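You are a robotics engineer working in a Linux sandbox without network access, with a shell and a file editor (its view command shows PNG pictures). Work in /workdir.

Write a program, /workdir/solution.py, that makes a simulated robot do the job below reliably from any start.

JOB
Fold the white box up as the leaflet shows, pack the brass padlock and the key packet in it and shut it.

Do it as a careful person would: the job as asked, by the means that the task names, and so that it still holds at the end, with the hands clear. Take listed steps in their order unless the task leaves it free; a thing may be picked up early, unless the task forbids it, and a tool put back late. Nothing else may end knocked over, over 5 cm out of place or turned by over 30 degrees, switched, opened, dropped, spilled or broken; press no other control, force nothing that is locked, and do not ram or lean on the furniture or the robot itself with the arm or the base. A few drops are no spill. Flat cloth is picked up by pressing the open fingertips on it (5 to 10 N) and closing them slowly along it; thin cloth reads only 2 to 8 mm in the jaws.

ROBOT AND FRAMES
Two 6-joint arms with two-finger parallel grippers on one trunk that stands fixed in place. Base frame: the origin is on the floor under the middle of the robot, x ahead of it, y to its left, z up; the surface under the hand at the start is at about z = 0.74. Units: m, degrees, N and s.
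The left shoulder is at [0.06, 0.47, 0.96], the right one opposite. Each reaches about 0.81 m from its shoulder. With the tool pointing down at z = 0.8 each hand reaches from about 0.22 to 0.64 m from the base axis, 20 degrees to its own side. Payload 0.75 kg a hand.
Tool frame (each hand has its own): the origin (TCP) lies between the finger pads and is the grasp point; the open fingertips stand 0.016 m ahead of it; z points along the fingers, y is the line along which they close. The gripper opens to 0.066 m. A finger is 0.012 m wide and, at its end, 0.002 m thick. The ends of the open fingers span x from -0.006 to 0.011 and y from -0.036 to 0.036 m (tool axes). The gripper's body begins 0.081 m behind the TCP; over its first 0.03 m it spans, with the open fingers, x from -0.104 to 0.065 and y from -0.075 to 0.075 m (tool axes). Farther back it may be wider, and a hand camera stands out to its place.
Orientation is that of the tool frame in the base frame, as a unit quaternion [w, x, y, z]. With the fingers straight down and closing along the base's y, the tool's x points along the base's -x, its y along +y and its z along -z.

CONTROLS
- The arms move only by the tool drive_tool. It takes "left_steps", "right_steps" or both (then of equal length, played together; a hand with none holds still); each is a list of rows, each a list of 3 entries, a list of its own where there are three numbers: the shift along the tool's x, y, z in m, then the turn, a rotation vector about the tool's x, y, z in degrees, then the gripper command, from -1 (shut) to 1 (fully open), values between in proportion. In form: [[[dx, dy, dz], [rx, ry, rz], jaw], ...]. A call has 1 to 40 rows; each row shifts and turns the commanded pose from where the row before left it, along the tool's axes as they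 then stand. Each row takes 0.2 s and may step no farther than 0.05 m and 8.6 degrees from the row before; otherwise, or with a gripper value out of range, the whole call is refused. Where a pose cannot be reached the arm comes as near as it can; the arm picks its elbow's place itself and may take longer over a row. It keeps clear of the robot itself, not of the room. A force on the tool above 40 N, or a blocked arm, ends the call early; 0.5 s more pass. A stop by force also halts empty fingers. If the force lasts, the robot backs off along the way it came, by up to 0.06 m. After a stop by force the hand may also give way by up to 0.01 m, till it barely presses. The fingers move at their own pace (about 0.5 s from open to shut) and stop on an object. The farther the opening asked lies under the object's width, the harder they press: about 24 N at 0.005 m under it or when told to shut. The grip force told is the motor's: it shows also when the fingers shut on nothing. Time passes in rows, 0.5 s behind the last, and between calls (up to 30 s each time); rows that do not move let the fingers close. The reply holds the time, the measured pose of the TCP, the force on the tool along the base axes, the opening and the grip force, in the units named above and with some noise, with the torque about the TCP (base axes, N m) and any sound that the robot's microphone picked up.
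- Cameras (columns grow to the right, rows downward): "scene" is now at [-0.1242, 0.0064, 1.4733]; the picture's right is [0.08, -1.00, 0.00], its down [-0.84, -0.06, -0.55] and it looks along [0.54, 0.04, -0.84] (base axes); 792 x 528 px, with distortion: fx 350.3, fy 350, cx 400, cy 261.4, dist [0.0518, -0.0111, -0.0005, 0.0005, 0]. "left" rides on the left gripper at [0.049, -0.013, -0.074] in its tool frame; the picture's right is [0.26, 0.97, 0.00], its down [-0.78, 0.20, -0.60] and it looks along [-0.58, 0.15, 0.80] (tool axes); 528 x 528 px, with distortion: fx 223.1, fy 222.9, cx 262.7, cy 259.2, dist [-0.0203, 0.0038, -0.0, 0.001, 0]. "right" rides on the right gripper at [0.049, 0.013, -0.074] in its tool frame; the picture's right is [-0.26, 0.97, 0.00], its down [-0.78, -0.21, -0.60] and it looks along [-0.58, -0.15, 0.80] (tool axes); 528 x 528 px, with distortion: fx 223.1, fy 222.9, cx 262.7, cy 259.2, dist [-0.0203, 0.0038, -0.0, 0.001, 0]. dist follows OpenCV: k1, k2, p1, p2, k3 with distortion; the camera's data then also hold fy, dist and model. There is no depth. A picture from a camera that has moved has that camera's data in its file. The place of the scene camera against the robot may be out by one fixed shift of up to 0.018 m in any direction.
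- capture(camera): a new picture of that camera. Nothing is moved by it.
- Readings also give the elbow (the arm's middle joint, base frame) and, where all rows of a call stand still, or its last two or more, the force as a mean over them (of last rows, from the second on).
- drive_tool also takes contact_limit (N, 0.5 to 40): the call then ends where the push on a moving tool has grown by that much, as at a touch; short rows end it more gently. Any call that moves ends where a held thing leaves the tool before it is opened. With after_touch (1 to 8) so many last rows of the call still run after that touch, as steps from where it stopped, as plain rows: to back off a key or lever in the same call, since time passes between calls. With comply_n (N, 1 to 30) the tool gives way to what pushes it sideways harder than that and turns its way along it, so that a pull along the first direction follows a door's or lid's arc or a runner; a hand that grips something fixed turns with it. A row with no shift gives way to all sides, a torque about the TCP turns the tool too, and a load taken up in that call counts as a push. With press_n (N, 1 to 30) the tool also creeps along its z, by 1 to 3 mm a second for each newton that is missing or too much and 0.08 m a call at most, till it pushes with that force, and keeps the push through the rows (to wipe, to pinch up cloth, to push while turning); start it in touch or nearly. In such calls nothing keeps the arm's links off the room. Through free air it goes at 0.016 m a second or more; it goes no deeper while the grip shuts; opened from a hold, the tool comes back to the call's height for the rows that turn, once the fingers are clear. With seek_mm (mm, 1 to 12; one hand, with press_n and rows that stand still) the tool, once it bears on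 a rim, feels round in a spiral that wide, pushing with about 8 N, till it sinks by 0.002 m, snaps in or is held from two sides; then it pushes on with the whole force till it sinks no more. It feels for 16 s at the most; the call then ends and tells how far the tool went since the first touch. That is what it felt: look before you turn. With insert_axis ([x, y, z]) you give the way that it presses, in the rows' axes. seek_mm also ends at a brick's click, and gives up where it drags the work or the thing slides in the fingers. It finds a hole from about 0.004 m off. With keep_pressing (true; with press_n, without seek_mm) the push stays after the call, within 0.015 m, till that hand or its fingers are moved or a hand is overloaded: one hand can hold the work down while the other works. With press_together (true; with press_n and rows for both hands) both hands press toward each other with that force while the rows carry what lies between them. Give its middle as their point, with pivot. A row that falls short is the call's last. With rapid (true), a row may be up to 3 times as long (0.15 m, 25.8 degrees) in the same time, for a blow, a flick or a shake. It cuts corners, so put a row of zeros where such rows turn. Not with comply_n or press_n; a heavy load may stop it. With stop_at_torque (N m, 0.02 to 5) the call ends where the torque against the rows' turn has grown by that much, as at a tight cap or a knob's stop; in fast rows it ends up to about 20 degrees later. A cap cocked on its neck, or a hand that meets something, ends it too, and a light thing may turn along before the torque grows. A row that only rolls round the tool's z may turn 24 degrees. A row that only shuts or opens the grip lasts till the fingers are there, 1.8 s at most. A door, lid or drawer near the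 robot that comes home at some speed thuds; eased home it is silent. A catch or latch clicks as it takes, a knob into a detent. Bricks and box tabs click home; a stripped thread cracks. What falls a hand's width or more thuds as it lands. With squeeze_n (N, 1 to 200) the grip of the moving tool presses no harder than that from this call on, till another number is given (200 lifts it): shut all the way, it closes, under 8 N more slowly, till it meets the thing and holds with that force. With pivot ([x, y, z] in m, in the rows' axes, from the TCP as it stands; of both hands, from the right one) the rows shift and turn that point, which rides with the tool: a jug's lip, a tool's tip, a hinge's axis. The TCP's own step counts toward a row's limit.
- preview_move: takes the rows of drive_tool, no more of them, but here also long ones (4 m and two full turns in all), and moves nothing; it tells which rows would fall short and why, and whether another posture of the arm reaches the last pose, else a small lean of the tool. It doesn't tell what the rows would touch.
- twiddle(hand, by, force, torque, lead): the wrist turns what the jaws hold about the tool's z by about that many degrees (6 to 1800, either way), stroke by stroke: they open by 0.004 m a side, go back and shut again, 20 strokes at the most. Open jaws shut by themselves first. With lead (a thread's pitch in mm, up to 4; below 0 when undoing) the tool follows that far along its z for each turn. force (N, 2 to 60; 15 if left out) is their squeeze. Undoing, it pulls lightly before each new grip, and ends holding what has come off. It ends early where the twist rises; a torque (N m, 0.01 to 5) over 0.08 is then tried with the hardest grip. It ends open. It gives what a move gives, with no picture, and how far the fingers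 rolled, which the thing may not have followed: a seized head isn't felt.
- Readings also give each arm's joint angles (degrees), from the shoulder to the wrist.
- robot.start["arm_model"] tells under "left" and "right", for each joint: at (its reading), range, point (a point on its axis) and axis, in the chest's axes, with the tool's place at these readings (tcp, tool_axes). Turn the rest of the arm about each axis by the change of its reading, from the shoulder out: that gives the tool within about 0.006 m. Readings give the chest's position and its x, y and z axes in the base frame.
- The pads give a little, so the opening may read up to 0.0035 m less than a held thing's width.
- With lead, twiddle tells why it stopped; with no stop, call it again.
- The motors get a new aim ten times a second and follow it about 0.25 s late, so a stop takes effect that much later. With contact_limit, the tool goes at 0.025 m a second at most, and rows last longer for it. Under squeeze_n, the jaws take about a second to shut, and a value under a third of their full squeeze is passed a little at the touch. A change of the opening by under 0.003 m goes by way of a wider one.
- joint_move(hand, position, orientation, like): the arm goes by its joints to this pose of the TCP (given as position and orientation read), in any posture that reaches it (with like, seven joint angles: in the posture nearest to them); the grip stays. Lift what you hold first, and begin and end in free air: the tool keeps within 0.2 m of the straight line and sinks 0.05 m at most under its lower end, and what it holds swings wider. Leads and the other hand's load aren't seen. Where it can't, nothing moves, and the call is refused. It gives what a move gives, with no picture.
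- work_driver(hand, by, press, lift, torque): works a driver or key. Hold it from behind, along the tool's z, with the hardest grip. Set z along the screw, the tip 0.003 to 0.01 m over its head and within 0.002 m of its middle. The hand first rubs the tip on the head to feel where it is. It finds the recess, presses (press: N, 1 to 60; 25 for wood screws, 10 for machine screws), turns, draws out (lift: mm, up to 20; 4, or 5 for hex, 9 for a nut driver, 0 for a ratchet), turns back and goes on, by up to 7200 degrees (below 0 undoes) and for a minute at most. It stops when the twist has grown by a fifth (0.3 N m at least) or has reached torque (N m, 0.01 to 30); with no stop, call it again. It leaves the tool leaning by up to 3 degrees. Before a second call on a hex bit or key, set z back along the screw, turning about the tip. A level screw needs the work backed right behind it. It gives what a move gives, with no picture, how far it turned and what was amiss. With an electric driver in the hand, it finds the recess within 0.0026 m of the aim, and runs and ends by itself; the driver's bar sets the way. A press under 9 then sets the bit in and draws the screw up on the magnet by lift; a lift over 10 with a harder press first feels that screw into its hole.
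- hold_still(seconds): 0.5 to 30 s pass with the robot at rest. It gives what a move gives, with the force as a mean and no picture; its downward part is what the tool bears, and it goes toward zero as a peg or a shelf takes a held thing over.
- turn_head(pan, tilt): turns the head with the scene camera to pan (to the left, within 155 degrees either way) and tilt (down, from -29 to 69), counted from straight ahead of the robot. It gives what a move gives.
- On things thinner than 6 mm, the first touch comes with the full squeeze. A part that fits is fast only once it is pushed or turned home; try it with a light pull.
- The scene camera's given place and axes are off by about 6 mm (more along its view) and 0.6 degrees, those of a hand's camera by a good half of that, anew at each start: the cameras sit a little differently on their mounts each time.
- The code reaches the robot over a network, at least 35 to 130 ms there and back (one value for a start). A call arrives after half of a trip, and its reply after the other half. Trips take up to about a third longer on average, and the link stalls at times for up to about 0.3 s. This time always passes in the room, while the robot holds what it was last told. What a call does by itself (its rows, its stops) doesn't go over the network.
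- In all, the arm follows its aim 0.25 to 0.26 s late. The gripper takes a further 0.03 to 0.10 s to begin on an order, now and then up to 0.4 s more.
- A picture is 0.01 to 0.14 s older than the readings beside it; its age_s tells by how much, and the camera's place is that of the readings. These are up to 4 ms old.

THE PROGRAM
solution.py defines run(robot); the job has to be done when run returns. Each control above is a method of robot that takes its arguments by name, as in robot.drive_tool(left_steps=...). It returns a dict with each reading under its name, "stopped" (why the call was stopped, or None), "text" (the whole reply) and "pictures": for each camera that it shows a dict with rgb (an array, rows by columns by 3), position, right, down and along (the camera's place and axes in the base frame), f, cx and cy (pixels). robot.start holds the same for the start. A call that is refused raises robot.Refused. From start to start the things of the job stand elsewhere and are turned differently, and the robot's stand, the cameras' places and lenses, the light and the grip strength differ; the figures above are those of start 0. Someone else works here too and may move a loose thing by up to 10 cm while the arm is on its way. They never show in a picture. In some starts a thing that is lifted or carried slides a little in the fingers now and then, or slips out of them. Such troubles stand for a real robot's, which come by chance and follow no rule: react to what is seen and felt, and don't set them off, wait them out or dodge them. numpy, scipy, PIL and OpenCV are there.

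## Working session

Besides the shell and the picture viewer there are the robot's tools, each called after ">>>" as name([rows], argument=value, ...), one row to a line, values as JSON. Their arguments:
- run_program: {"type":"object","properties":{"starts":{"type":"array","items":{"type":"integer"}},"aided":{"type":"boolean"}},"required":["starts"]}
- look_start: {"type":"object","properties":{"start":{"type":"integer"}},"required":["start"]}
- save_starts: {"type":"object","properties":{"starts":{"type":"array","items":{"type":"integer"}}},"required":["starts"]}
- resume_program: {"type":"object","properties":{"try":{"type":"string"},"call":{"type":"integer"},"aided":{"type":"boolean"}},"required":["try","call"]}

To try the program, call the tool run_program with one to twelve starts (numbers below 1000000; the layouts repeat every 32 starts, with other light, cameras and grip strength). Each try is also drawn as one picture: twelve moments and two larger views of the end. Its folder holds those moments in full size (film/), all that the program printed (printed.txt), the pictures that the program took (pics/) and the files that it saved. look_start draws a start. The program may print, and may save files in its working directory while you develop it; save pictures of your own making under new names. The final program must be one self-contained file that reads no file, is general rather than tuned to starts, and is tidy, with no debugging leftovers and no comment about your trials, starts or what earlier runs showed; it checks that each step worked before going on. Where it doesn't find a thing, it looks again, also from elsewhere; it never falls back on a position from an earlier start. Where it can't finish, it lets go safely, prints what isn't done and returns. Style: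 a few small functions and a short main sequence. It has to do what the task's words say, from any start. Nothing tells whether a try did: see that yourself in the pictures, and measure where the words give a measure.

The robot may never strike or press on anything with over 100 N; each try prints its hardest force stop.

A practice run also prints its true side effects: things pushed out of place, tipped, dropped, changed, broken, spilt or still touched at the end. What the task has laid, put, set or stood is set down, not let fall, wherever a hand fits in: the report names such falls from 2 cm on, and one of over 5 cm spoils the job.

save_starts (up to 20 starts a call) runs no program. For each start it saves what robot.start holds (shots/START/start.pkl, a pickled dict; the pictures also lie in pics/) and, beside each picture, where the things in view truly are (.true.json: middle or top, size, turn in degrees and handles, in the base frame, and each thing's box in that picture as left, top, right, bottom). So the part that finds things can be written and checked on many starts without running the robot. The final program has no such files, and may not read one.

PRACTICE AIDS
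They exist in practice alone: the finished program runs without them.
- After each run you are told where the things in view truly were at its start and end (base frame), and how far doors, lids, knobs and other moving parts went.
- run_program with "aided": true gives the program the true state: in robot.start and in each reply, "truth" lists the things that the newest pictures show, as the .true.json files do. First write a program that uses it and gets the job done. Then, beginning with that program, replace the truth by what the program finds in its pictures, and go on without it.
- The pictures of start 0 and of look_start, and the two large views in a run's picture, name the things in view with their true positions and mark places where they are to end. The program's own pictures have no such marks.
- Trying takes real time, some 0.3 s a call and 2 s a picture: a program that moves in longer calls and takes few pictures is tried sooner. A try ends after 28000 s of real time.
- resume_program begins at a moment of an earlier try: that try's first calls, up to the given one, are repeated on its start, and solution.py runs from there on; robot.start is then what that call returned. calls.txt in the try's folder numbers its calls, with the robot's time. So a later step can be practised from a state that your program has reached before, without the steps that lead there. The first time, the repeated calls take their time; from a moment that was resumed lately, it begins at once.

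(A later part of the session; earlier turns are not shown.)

```bash
cd /workdir && wc -l dev/*.py && cat mk.sh && cat dev/core.py
```

```text
     2 dev/all.py
   195 dev/bench.py
   117 dev/box.py
     1 dev/calib.py
     1 dev/calib_old.py
     8 dev/cam.py
   302 dev/core.py
   270 dev/core5.py
    78 dev/dbg.py
    59 dev/dbg5.py
    82 dev/dbg8.py
    24 dev/e1.py
    13 dev/e10.py
    29 dev/e11.py
    25 dev/e12.py
    30 dev/e13.py
    23 dev/e2.py
    25 dev/e3.py
    18 dev/e4.py
    23 dev/e5.py
    25 dev/e6.py
    28 dev/e7.py
    27 dev/e8.py
    33 dev/e9.py
   212 dev/eyes.py
    16 dev/f1.py
    24 dev/f2.py
    27 dev/f3.py
    25 dev/f4.py
    29 dev/f5.py
    27 dev/f6.py
    31 dev/f7.py
    33 dev/f8.py
    54 dev/f9.py
    20 dev/g1.py
    23 dev/h1.py
    36 dev/h2.py
     6 dev/h3.py
    15 dev/h4.py
    13 dev/h5.py
    14 dev/h6.py
    19 dev/i1.py
    15 dev/i2.py
   130 dev/job.py
    27 dev/kin.py
    51 dev/lib0.py
    53 dev/lib1.py
   107 dev/lib2.py
    87 dev/mock.py
    17 dev/mont.py
   387 dev/ops.py
   363 dev/ops5.py
   224 dev/ops6.py
   327 dev/ops7.py
   328 dev/ops8.py
   100 dev/ops_old.py
     8 dev/state.py
    12 dev/tips.py
    48 dev/vis0.py
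  4346 total
#!/bin/sh
cd /workdir; cat dev/core.py dev/box.py dev/eyes.py dev/ops.py dev/bench.py dev/job.py dev/calib.py dev/dbg.py "$@" > solution.py
import contextlib
import copy
import itertools

import cv2
import numpy as np
from scipy.ndimage import gaussian_filter, map_coordinates
from scipy.optimize import least_squares
from scipy.spatial.distance import cdist
from scipy.spatial.transform import Rotation

X, Y, Z = np.eye(3)
MM = 0.001
TABLE = 0.74
OPEN = 0.066


class Trouble(Exception):
    pass


class Slipped(Trouble):
    """A move ended because the jaws lost what they had between them."""


# ---------------------------------------------------------------- geometry

def unit(v):
    return np.asarray(v, float) / np.linalg.norm(v)


def spin(vector):
    """Rotation matrix of a rotation vector in degrees."""
    return cv2.Rodrigues(np.radians(np.asarray(vector, float)))[0]


def rot(axis, degrees):
    return spin(np.asarray(axis, float) * degrees)


def turn_between(A, B):
    return Rotation.from_matrix(A.T @ B).as_rotvec(degrees=True)


def frame(z, y):
    """Tool axes with the fingers along z, closing along y."""
    z = unit(z)
    y = unit(y - z * np.dot(y, z))
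    return np.column_stack([np.cross(y, z), y, z])


def sind(a):
    return np.sin(np.radians(a))


def cosd(a):
    return np.cos(np.radians(a))


def heading(a):
    return np.array([cosd(a), sind(a)])


def atand(y, x):
    return np.degrees(np.arctan2(y, x))


# ---------------------------------------------------------------- the arms

SHOULDER = {'left': np.array([0.06, 0.47, 0.96]), 'right': np.array([0.06, -0.47, 0.96])}
JOINT_SIGN = {'left': np.array([-1, 1, 1, -1, 1, -1]), 'right': np.ones(6)}
UPPER, BEND, FORE, HAND = 0.3059, 11.15, 0.3, 0.2
LOWEST, HIGHEST = np.array([-170, -100, 5, -140, 12, -170]), np.array([170, 70, 170, 140, 124, 170])
GAIN = np.array([1.3, 5.2, 4.2, 1.0, 1.4, 0.6])     # N m per degree of lag
FLIP = np.array([[0., 0, 1], [0, 1, 0], [-1, 0, 0]])


def links(name, q):
    """Joint axes, a point on each, and the tool's pose."""
    A = rot(Z, q[0])
    elbow = SHOULDER[name] + A @ rot(Y, q[1] + BEND) @ Z * UPPER
    F = A @ rot(Y, q[1] + q[2] - 90)
    G = F @ rot(X, q[3])
    R = G @ rot(Y, q[4]) @ rot(X, q[5]) @ FLIP
    wrist = elbow + F[:, 0] * FORE
    axes = np.array([Z, A[:, 1], A[:, 1], F[:, 0], G[:, 1], R[:, 2]])
    return axes, np.array([SHOULDER[name], SHOULDER[name], elbow, wrist, wrist, wrist]), wrist + R[:, 2] * HAND, R


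def fk(name, q):
    return links(name, q)[2:]


def ik(name, p, R):
    w = p - R[:, 2] * HAND - SHOULDER[name]
    d = np.linalg.norm(w)
    if not 0.1 < d < UPPER + FORE - 0.001:
        return None
    azimuth, rise = atand(w[1], w[0]), atand(w[2], np.hypot(w[0], w[1]))
    a = np.degrees(np.arccos((UPPER ** 2 + d * d - FORE ** 2) / (2 * UPPER * d)))
    b = np.degrees(np.arccos((FORE ** 2 + d * d - UPPER ** 2) / (2 * FORE * d)))
    M = (rot(Z, azimuth) @ rot(Y, b - rise)).T @ R @ FLIP.T
    return np.array([azimuth, 90 - rise - a - BEND, a + b + BEND, atand(M[1, 0], -M[2, 0]),
                     np.degrees(np.arccos(np.clip(M[0, 0], -1, 1))), atand(M[0, 1], M[0, 2])])


def fingertip(R, gap, finger):
    """The lowest corner of a fingertip (finger -1 or 1; 0 is midway), in tool axes."""
    return np.array([3.85 * MM - 5 * MM * np.clip(R[2, 0] / 0.08, -1, 1), finger * gap / 2, 16.3 * MM])


class Pose:
    """Where a fingertip is, how the tool stands, the jaw's gap, how much farther it is told to shut, and the push."""

    def __init__(self, tip, R, gap=0.0, finger=0, bite=0.0, push=(0, 0, 0)):
        self.tip, self.R, self.gap, self.finger = np.array(tip, float), R, gap, finger
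        self.bite, self.push = bite, np.array(push, float)

    def but(self, **changes):
        return Pose(**{**vars(self), **changes})

    def shifted(self, by, **changes):
        return self.but(tip=self.tip + by, **changes)

    def tcp(self):
        return self.tip - self.R @ fingertip(self.R, self.gap, self.finger)

    def about(self, finger):
        """The same pose, told by another finger."""
        return self.but(tip=self.tcp() + self.R @ fingertip(self.R, self.gap, finger), finger=finger)

    def toward(self, other, t):
        mix = {k: getattr(self, k) * (1 - t) + getattr(other, k) * t for k in ('tip', 'gap', 'bite', 'push')}
        return self.but(R=self.R @ spin(turn_between(self.R, other.R) * t), **mix)


# Balls (x, y, z, radius in tool axes) that cover the hand behind its fingers.
BALLS = np.array([[0, 55, -98, 22], [0, -55, -98, 22], [0, 0, -105, 36], [-78, 0, -98, 28], [44, 0, -88, 25],
                  [0, 0, -150, 40], [0, 0, -200, 40], [0, 0, -45, 26]]) * MM


def balls(*poses):
    return np.vstack([np.c_[pose.tcp() + BALLS[:, :3] @ pose.R.T, BALLS[:, 3]] for pose in poses])


def strain(arm, poses, rims=None, others=None):
    """How near these poses come to the arm's limits, the table, the robot's plate, given points and the other hand's poses.

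    Under 1 is within bounds."""
    joints = [ik(arm.name, pose.tcp(), pose.R) for pose in poses]
    if any(q is None for q in joints):
        return 9
    q, hand = np.array(joints), balls(*poses)
    centres, radii = hand[:, :3], hand[:, 3]
    reach = max(np.linalg.norm(pose.tcp() - pose.R[:, 2] * HAND - SHOULDER[arm.name]) for pose in poses)
    parts = [(reach - 0.47) / 0.11, 1 - np.minimum(q - LOWEST, HIGHEST - q).min() / 25, np.ptp(q, axis=0).max() / 200,
             1 - ((centres[:, 2] - radii).min() - TABLE - 0.005) / 0.03,
             1 - (np.maximum(centres[:, 0] - 0.175, centres[:, 2] - 0.845) - radii).min() / 0.04]
    body = hand[np.arange(len(hand)) % len(BALLS) < len(BALLS) - 1]
    for points in (arm.leaflet, rims):
        if points is not None:
            parts.append(1 - (cdist(body[:, :3], points) - body[:, 3:]).min() / 0.04)
    if others:
        other = balls(*others)
        parts.append(1 - ((cdist(centres, other[:, :3]) - radii[:, None] - other[:, 3]).min() - 0.01) / 0.05)
    strain.parts = np.round(parts, 2)  #dbg
    return max(parts)


class Arm:
    def __init__(self, robot, name):
        self.robot, self.name, self.outward = robot, name, Y * np.sign(SHOULDER[name][1])
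        self.errors = np.zeros(15)      # joint offsets, tool turn, tool shift and base shift that the readings lack
        self.clicks, self.leaflet = 0, None
        self.read(robot.start)
        (p, R), picture = self.read_pose, robot.start['pictures'][name]
        self.mount = R.T @ (picture['position'] - p), R.T @ np.column_stack([picture[k] for k in ('right', 'down', 'along')])
        self.pose = Pose(Z, np.eye(3), min(self.opening, OPEN))
        self.take_measured()

    def true(self, q, errors=None):
        e = self.errors if errors is None else errors
        p, R = fk(self.name, q + e[:6])
        R = R @ spin(e[6:9])
        return p + (R @ e[9:12] + e[12:]) * MM, R

    def camera(self, q, errors=None):
        p, R = self.true(q, errors)
        return p + R @ self.mount[0], R @ self.mount[1]

    def joints(self, pose):
        e = self.errors
        q = ik(self.name, pose.tcp() - (pose.R @ e[9:12] + e[12:]) * MM, pose.R @ spin(e[6:9]).T)
        if q is None:
            raise Trouble(f'a pose is out of the {self.name} arm\'s reach')
        return q - e[:6]

    def read(self, reply):
        name = self.name
        self.read_pose = np.array(reply[name + '_position']), Rotation.from_quat(np.roll(reply[name + '_orientation'], -1)).as_matrix()
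        q = np.delete(reply[name + '_joint angles'], 2) * JOINT_SIGN[name]
        finer = ik(name, *self.read_pose)
        self.read_q = finer if finer is not None and np.abs(finer - q).max() < 1 else q
        self.opening, self.grip = reply[name + '_opening'], reply[name + '_finger_force']
        self.force = np.array(reply[name + '_contact_force'])

    def measured(self):
        p, R = self.true(self.read_q)
        return self.pose.but(tip=p + R @ fingertip(R, self.opening, self.pose.finger), R=R, gap=self.opening)

    def take_measured(self):
        """Go on from where the arm has stopped."""
        self.aim, self.q, self.sense, self.load, self.adrift = self.read_pose, self.read_q, np.zeros(6), np.zeros(3), True
        self.pose = self.measured().but(push=(0, 0, 0), gap=self.pose.gap)

    def row(self, q, pose):
        """A row that brings the joints to q, allowing for their sag, their friction and the push."""
        self.sense = np.clip(self.sense + 8 * (q - self.q), -1, 1)
        axes, points, p, R = links(self.name, q)
        tip = p + R @ fingertip(R, pose.gap, pose.finger)
        lever = np.linalg.norm(((points[3] + tip) / 2 - points[0])[:2]) - 0.345
        sag = np.array([0, -0.87 - 2.9 * lever, -0.3, 0, 0, 0])
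        play = np.array([0.1, 0.67 + lever, 0.35, 0.2, 0.35, 0.3])
        aim = fk(self.name, q + sag + play * self.sense + np.cross(axes, tip - points) @ (pose.push + self.load) / GAIN)
        row = [(self.aim[1].T @ (aim[0] - self.aim[0])).tolist(), turn_between(self.aim[1], aim[1]).tolist(),
               float(np.clip((pose.gap - pose.bite) / (OPEN / 2) - 1, -1, 1))]
        self.aim, self.q, self.pose = aim, q, pose
        return row

    def line(self, poses, step=0.02, turn=5):
        """Rows that take the fingertip straight from pose to pose."""
        rows = []
        for goal in poses:
            start = self.pose.about(goal.finger)
            n = max(np.linalg.norm(goal.tip - start.tip) / step, np.linalg.norm(turn_between(start.R, goal.R)) / turn,
                    np.linalg.norm(goal.push - start.push) / 6, abs(goal.gap - start.gap) * abs(goal.finger) / 0.012, 1)
            n = int(np.ceil(n - 0.01))
            for pose in (start.toward(goal, (i + 1) / n) for i in range(n)):
                rows.append(self.row(self.joints(pose), pose))
        return rows

    def swing(self, goal):
        """Rows that go by the joints, through free air."""
        q0, q1 = self.q, self.joints(goal)
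        for n in itertools.count(1):
            way = [q0 + (q1 - q0) * i / n for i in range(n + 1)]
            tools = [fk(self.name, q) for q in way]
            if all(np.linalg.norm(a[0] - b[0]) < 0.09 and np.linalg.norm(turn_between(a[1], b[1])) < 16
                   for a, b in zip(tools, tools[1:])):
                return [self.row(q, goal) for q in way[1:]]

    def home(self, goal):
        """A joint move, which also fixes where the commanded pose is."""
        q = self.joints(goal)
        p, R = fk(self.name, q)
        try:
            self.read(self.robot.joint_move(hand=self.name, position=p.tolist(), orientation=np.roll(Rotation.from_matrix(R).as_quat(), 1).tolist(),
                                            like=np.insert(q * JOINT_SIGN[self.name], 2, 0).tolist()))
        except self.robot.Refused as why:
            raise Trouble(f'a joint move was refused: {why}')
        self.take_measured()
        self.aim, self.adrift = (p, R), False

    def stiffen(self, share=0.7, most=14):
        """Push harder by a share of the force that keeps the fingertip from its place."""
        axes, points, p, R = links(self.name, self.q)
        levers = np.cross(axes, self.pose.tip - points)
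        self.load = self.load + share * np.linalg.solve(levers.T @ (levers / np.degrees(GAIN)[:, None]), self.pose.tip - self.measured().tip)
        self.load *= most / max(most, np.linalg.norm(self.load))

    def back_off(self):
        """Rows that take the hand up and away by eye, from wherever it has stopped."""
        p, R = self.aim
        steps = [Z * 0.02] * int(np.clip((TABLE + 0.17 - p[2]) / 0.02, 0, 8)) + [self.outward * 0.025] * (3 if p @ self.outward < 0.15 else 0)
        return [[(R.T @ step).tolist(), [0, 0, 0], self.opening_command()] for step in [Z * 0, Z * 0] + steps]

    def opening_command(self):
        return float(np.clip(max(self.pose.gap, self.opening + 0.02 * (self.grip > 2)) / (OPEN / 2) - 1, -1, 1))

    def go(self, *poses, step=0.02, turn=5, **options):
        return drive({self: self.line(poses, step, turn)}, **options)


def drive(plans, **options):
    """Play the rows of one or both arms."""
    n = max(map(len, plans.values()))
    plans = {arm: rows + [[[0, 0, 0], [0, 0, 0], rows[-1][2]]] * (n - len(rows)) for arm, rows in plans.items()}
    robot = next(iter(plans)).robot
    for i in range(0, n, 40):
        steps = {arm.name + '_steps': rows[i:i + 40] for arm, rows in plans.items()}
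        rapid = any(np.linalg.norm(r[0]) > 0.049 or np.linalg.norm(r[1]) > 8.5 for rows in steps.values() for r in rows)
        reply = robot.drive_tool(**steps, **options, **({'rapid': True} if rapid else {}))
        for arm in plans:
            arm.read(reply)
            arm.clicks += reply['text'].count('click')
        if reply['stopped'] or 'out of reach' in reply['text']:
            first = next(iter(plans))
            for arm in (first, first.other):
                arm.read(reply)
                arm.take_measured()
            why = str(reply['stopped'] or 'out of reach')
            raise (Slipped if 'left the tool' in why else Trouble)('the arms were stopped: ' + why)
```

```bash
cd /workdir && cat dev/box.py dev/job.py dev/all.py
```

```text
# ---------------------------------------------------------------- the box

CARD = 3 * MM


def mirrored(half):
    return half + [(-x, y) for x, y in reversed(half)]


# Each panel of the flat blank, in mm: the panel it hangs on, the way out across its crease, how far out that is, and its outline.
PANELS = {
    'floor': (None, (0, 0), 0, mirrored([(86.5, -71.6), (86.5, 71.6)])),
    'front': ('floor', (0, -1), 71.6, mirrored([(87, -124.7), (87, -71.6)])),
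    'top': ('front', (0, -1), 124.7, mirrored([(85, -131.5), (85, -124.7)])),
    'inner': ('top', (0, -1), 131.5, mirrored([(30, -182.6), (31, -185.7), (64, -185.7), (65, -182.6), (82.5, -182.6), (84.6, -131.5)])),
    'back': ('floor', (0, 1), 71.6, mirrored([(86.5, 71.6), (86.5, 124.4)])),
    'lid': ('back', (0, 1), 124.4, mirrored([(82, 124.4), (82, 257.5)])),
    'flap': ('lid', (0, 1), 257.5, mirrored([(77.5, 257.5), (65.5, 301.6)])),
}
for s in (1, -1):
    PANELS['side', s] = 'floor', (s, 0), 86.5, [(86.5 * s, -68.3), (139.5 * s, -68.3), (139.5 * s, 68.3), (86.5 * s, 68.3)]
    PANELS['wing', s] = 'lid', (s, 0), 82, [(x * s, y) for x, y in (
        (82, 131), (90, 132.5), (99, 138), (108, 148), (117, 161.5), (126.6, 180), (126.6, 232.7), (82, 250.4))]
    for e in (1, -1):
        PANELS['ear', s, e] = ('side', s), (0, e), 68.3, [(x * s, y * e) for x, y in (
            (89.5, 68.3), (137.6, 68.3), (137.6, 107.5), (128, 127.8), (89.5, 127.8))]


def draw_blank():
    """A map of the flat blank that tells the panel at each mm, and points along the panels' edges."""
    flat, rows = np.full((640, 640), 255, np.uint8), []
    for i, (*_, outline) in enumerate(PANELS.values()):
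        corners = np.array(outline)
        cv2.fillPoly(flat, [np.int32((corners + 320) * 16)], i, shift=4)
        for a, b in zip(corners, np.roll(corners, -1, 0)):
            length = np.linalg.norm(b - a)
            out = (b - a)[::-1] * (1, -1) / length * np.sign(cv2.contourArea(np.float32(corners), True))
            rows += [(i, *(a + (b - a) * (k + 0.5) / (length // 5)), 0, *out, 0) for k in range(int(length // 5))]
    rows = np.array(rows)
    beside = np.int32(rows[:, 1:3] + 1.6 * rows[:, 4:6] + 320.5)
    return flat, np.int32(rows[:, 0]), rows[:, 1:4] * MM, rows[:, 4:], flat[beside[:, 1], beside[:, 0]] < 255


FLAT, EDGE_PANEL, EDGE_POINT, EDGE_OUT, EDGE_CREASE = draw_blank()


class Box:
    """Where the blank lies and how far each crease is bent. Its x runs across it and its y toward the lid."""

    def __init__(self, centre, yaw, bends=None):
        self.centre, self.yaw, self.bends = np.array([centre[0], centre[1], TABLE]), yaw, {**dict.fromkeys(PANELS, 0), **(bends or {})}
        self.R = rot(Z, yaw)
        self.x, self.y = self.R[:, 0], self.R[:, 1]

    def __call__(self, x, y, z=0):
        """The place so many mm from the middle of the floor's underside."""
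        return self.centre + self.R @ [x, y, z] * MM

    def moved(self, by):
        """The box shifted by mm along the base's x and y, and turned by degrees."""
        return Box(self.centre[:2] + np.array(by[:2]) * MM, self.yaw + by[2], self.bends)

    def bent(self, bends):
        return Box(self.centre, self.yaw, {**self.bends, **bends})

    def distance(self, other):
        """How far the corners of the two floors lie apart, at the most."""
        return max(np.linalg.norm(self(*corner) - other(*corner)) for corner in PANELS['floor'][3])

    def standing(self):
        return [side for side in (1, -1) if self.bends['side', side] > 72]

    def lid_slope(self):
        """How high the lid's end stands, seen from the back wall's foot."""
        return self.bends['back'] + 0.7 * self.bends['lid']

    def placed(self):
        """For each panel, the turn and shift that take the middle of its card from the flat blank to the base frame."""
        frames = {None: (self.R, self(0, 0, 1.5))}
        for name, (parent, out, far, _) in PANELS.items():
            R, t = frames[parent]
            bend, crease = rot((out[1], -out[0], 0), self.bends[name]), np.array([*out, 0]) * far * MM
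            frames[name] = R @ bend, t + R @ (crease - bend @ crease)
        return [frames[name] for name in PANELS]

    def panels(self):
        return [np.c_[outline, np.zeros(len(outline))] * MM @ R.T + t for (R, t), (*_, outline) in zip(self.placed(), PANELS.values())]

    def outlines(self, faces=0):
        """Points along the panels' edges, on their inner (1) or outer (-1) faces, and the ways out of and along the edges."""
        R, t = (np.array(part)[EDGE_PANEL] for part in zip(*self.placed()))
        points, outs, alongs = (np.einsum('nij,nj->ni', R, flat) for flat in (EDGE_POINT + np.outer(faces, Z) * CARD / 2, EDGE_OUT, np.cross(Z, EDGE_OUT)))
        return points + t, outs, alongs

    def rims(self):
        return self.outlines()[0][::3]

    def edges(self, eye):
        """Which face of each edge point an eye sees, and whether the point shows there against the table or as a cut edge."""
        R, t = (np.array(part) for part in zip(*self.placed()))
        eyes = np.einsum('pi,pij->pj', eye - t, R)
        faces = np.sign(eyes[EDGE_PANEL, 2])
        points, outs, _ = self.outlines(faces)

        def met(points):
            """For each panel and point, how far along the line of sight the panel lies, as a share of the way to the point."""
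            rays = (points - eye) @ R
            share = -eyes[:, 2:] / (rays[..., 2] + 1e-12)
            cells = np.int32(np.clip((eyes[:, None, :2] + share[..., None] * rays[..., :2]) / MM + 320.5, 0, 639))
            return np.where((FLAT[cells[..., 1], cells[..., 0]] == np.arange(len(R))[:, None]) & (share > 0), share, np.inf).min(0)
        sight = (eye - points) / np.linalg.norm(eye - points, axis=1)[:, None]
        facing, broad = (outs * sight).sum(1), np.abs((R[EDGE_PANEL, :, 2] * sight).sum(1))
        beyond = met(points + outs * 3 * MM / np.maximum(broad, 0.3)[:, None])
        fluted = (np.abs(EDGE_OUT[:, 0]) > 0.6) & ~EDGE_CREASE & (facing > 0.3) & (beyond > 1.01)
        return faces, (met(points) > 0.995) & (broad > 0.08) & (np.isinf(beyond) | fluted)


# ---------------------------------------------------------------- the job

def fetch(bench, arm, thing, place, yaw, goal, goal_yaws, high):
    """Carry a thing to the goal, unless a last look from over it shows that it has gone."""
    rims = bench.box.rims()
    here, _ = plan_carry(arm, place, yaw, goal, goal_yaws, rims)
    travel((arm, here.shifted(Z * 0.075)))
    score, place, yaw = bench.close_view(arm).search(thing, place, 0.025, yaw + np.r_[-15:16:3, 75:106:3])
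    found(thing, score, place, yaw)  #dbg
    if score > 0.4:
        here, there = plan_carry(arm, place, yaw, goal, goal_yaws, rims)
        travel((arm, here.shifted(Z * 0.03)), clear=0.05)
        carry(arm, here, there, high)


def put_aside(bench, thing, other):
    """Lay a thing clear of the folding, beyond the box's front. Out of that hand's reach, the other hands it over on the blank."""
    arm, room = bench.front_arm, bench.room
    across = min(0.28, (room.left if arm.outward[1] > 0 else -room.right) - 0.03)
    first = max(0.29, room.near + 0.05)
    for _ in range(6):
        bench.attempt(travel, *((each, parked(each)) for each in bench.arms))
        (place, yaw), taken = bench.find(thing), bench.find(other)[0]
        if abs(place @ arm.outward - across) < 0.02 and first - 0.02 < place[0] < first + 0.22:
            return
        bench.look_over()
        if place @ arm.outward > -0.06:
            spots = [x * X + across * arm.outward + TABLE * Z for x in first + np.arange(0, 0.21, 0.02)]
            goal = min(spots, key=lambda spot: abs(spot[0] - place[0]) + 9 * max(0, 0.11 - np.linalg.norm(spot - taken)) + 9 * max(0, 0.06 - abs(spot[0] - 0.39)))
            bench.attempt(fetch, bench, arm, thing, place, yaw, goal, (90, 270), 0.028)
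        else:
            goal = min((bench.box(x, y, 3) for x in (-40, 0, 40) for y in (-140, 150, 180, 210)), key=lambda spot: np.linalg.norm(spot[:2] - (0.35, 0)))
            bench.attempt(fetch, bench, arm.other, thing, place, yaw, goal, (0, 180), 0.028)
    raise Trouble(f'the {thing.__name__} could not be laid aside')


def station(bench, edge=0):
    """From where to where ahead the box may stand for work on its near (-1) or far (1) edge, or on its ends."""
    near, far = bench.room.near, bench.room.far
    if edge < 0:
        return max(0.395, near + 0.153) + np.array([0, 0.03])
    return min(max(0.395, near + (0.085 if edge else 0.11)), far - (0.18 if edge else 0.145)) - np.array([0.025, 0])


def fold(bench, name, hoped, least, where, move, arm, *args, also=()):
    """Work on a panel until it is seen to stay bent. Each time round a little less will do."""
    for tries in range(5):
        bench.bring(*where)
        log(move.__name__, name)  #dbg
        through = bench.attempt(move, arm, bench.box, *args)
        bench.look(bench.box.bent({name: hoped} if through else {}), (name, *also))
        if bench.box.bends[name] >= least - 2 * tries:
            return
    raise Trouble(f'the panel {name} would not stay folded')


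def edge_of(box, side):
    return np.sign(box.x[0] * side)


def fold_tray(bench):
    """The sides up, their ears in, and the front wall rolled over the ears."""
    box, room = bench.box, bench.room
    across = max(-0.025, 0.31 - (room.left if bench.lid_arm.outward[1] > 0 else -room.right))
    for side in sorted((1, -1), key=lambda side: abs(station(bench, edge_of(box, side))[0] - box.centre[0])):
        if bench.box.bends['side', side] > 80: continue  #dbg
        fold(bench, ('side', side), 90, 86, (*station(bench, edge_of(box, side)), across), raise_side, bench.lid_arm, side,
             also=[('ear', side, end) for end in (1, -1)])
    for side, end in itertools.product((1, -1), repeat=2):
        if bench.box.bends['ear', side, end] > 80: continue  #dbg
        fold(bench, ('ear', side, end), 91, 86, (*station(bench), across), fold_ear, bench.lid_arm if end > 0 else bench.front_arm, side, end)
    if bench.box.bends['front'] > 80: return  #dbg
    for _ in range(1):
        bench.bring(*station(bench), across)
        log('front')  #dbg
        bench.attempt(roll_front, bench.front_arm, bench.box)
        if bench.front_arm.clicks:
            return bench.look(bench.box.bent({'front': 90, 'top': 88, 'inner': 92}), ['front'])
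        bench.look(bench.box.bent({'front': 50, 'top': 70, 'inner': 25}), ['front', 'top', 'inner'])
    raise Trouble('the front wall\'s tabs would not click home')


def fold_lid(bench):
    """The wings and the flap creased against the table, and the back wall raised with the lid."""
    for side in (1, -1):
        if bench.box.bends['wing', side] > 80: continue  #dbg
        fold(bench, ('wing', side), 92, 86, (*station(bench, edge_of(bench.box, side)), 0.08), crease_wing, bench.lid_arm, side)
    if bench.box.bends['flap'] < 50:  #dbgif
        fold(bench, 'flap', 60, 54, (*station(bench), 0.08), crease_flap, bench.lid_arm)
    if bench.box.bends['back'] < 25:  #dbgif
        fold(bench, 'back', 37, 28, (*station(bench), 0.03), raise_lid, bench.lid_arm, also=['lid'])


def inside(box, place):
    return np.all(np.abs((place - box.centre) @ box.R)[:2] < (0.075, 0.055))


def pack(bench, thing, x):
    for _ in range(5):
        place, yaw = bench.find(thing)
        if inside(bench.box, place):
            return
        bench.attempt(fetch, bench, bench.front_arm, thing, place, yaw, bench.box(x, 0, 3), bench.box.yaw + np.array([0, 180]), 0.072)
        bench.look()
    raise Trouble(f'the {thing.__name__} could not be packed')


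def shut(bench):
    for _ in range(1):
        bench.bring(*station(bench), 0.03)
        log('shut')  #dbg
        bench.attempt(shut_lid, bench.lid_arm, bench.box)
        bench.look(bench.box.bent({'back': 88, 'lid': 92, 'flap': 86}), ['back', 'lid'])
        if bench.box.bends['back'] > 82 and bench.box.bends['lid'] > 84:
            return
    raise Trouble('the lid would not stay shut')


def job(bench):
    if not bench.box.standing():  #dbgif
        put_aside(bench, padlock, packet)
        put_aside(bench, packet, padlock)
        bench.look()
    fold_tray(bench)
    fold_lid(bench)
    pack(bench, padlock, -32)
    pack(bench, packet, 32)
    shut(bench)
def main(robot):
    job(restore(robot) if robot.start['t'] > 1 else ready(robot))
```

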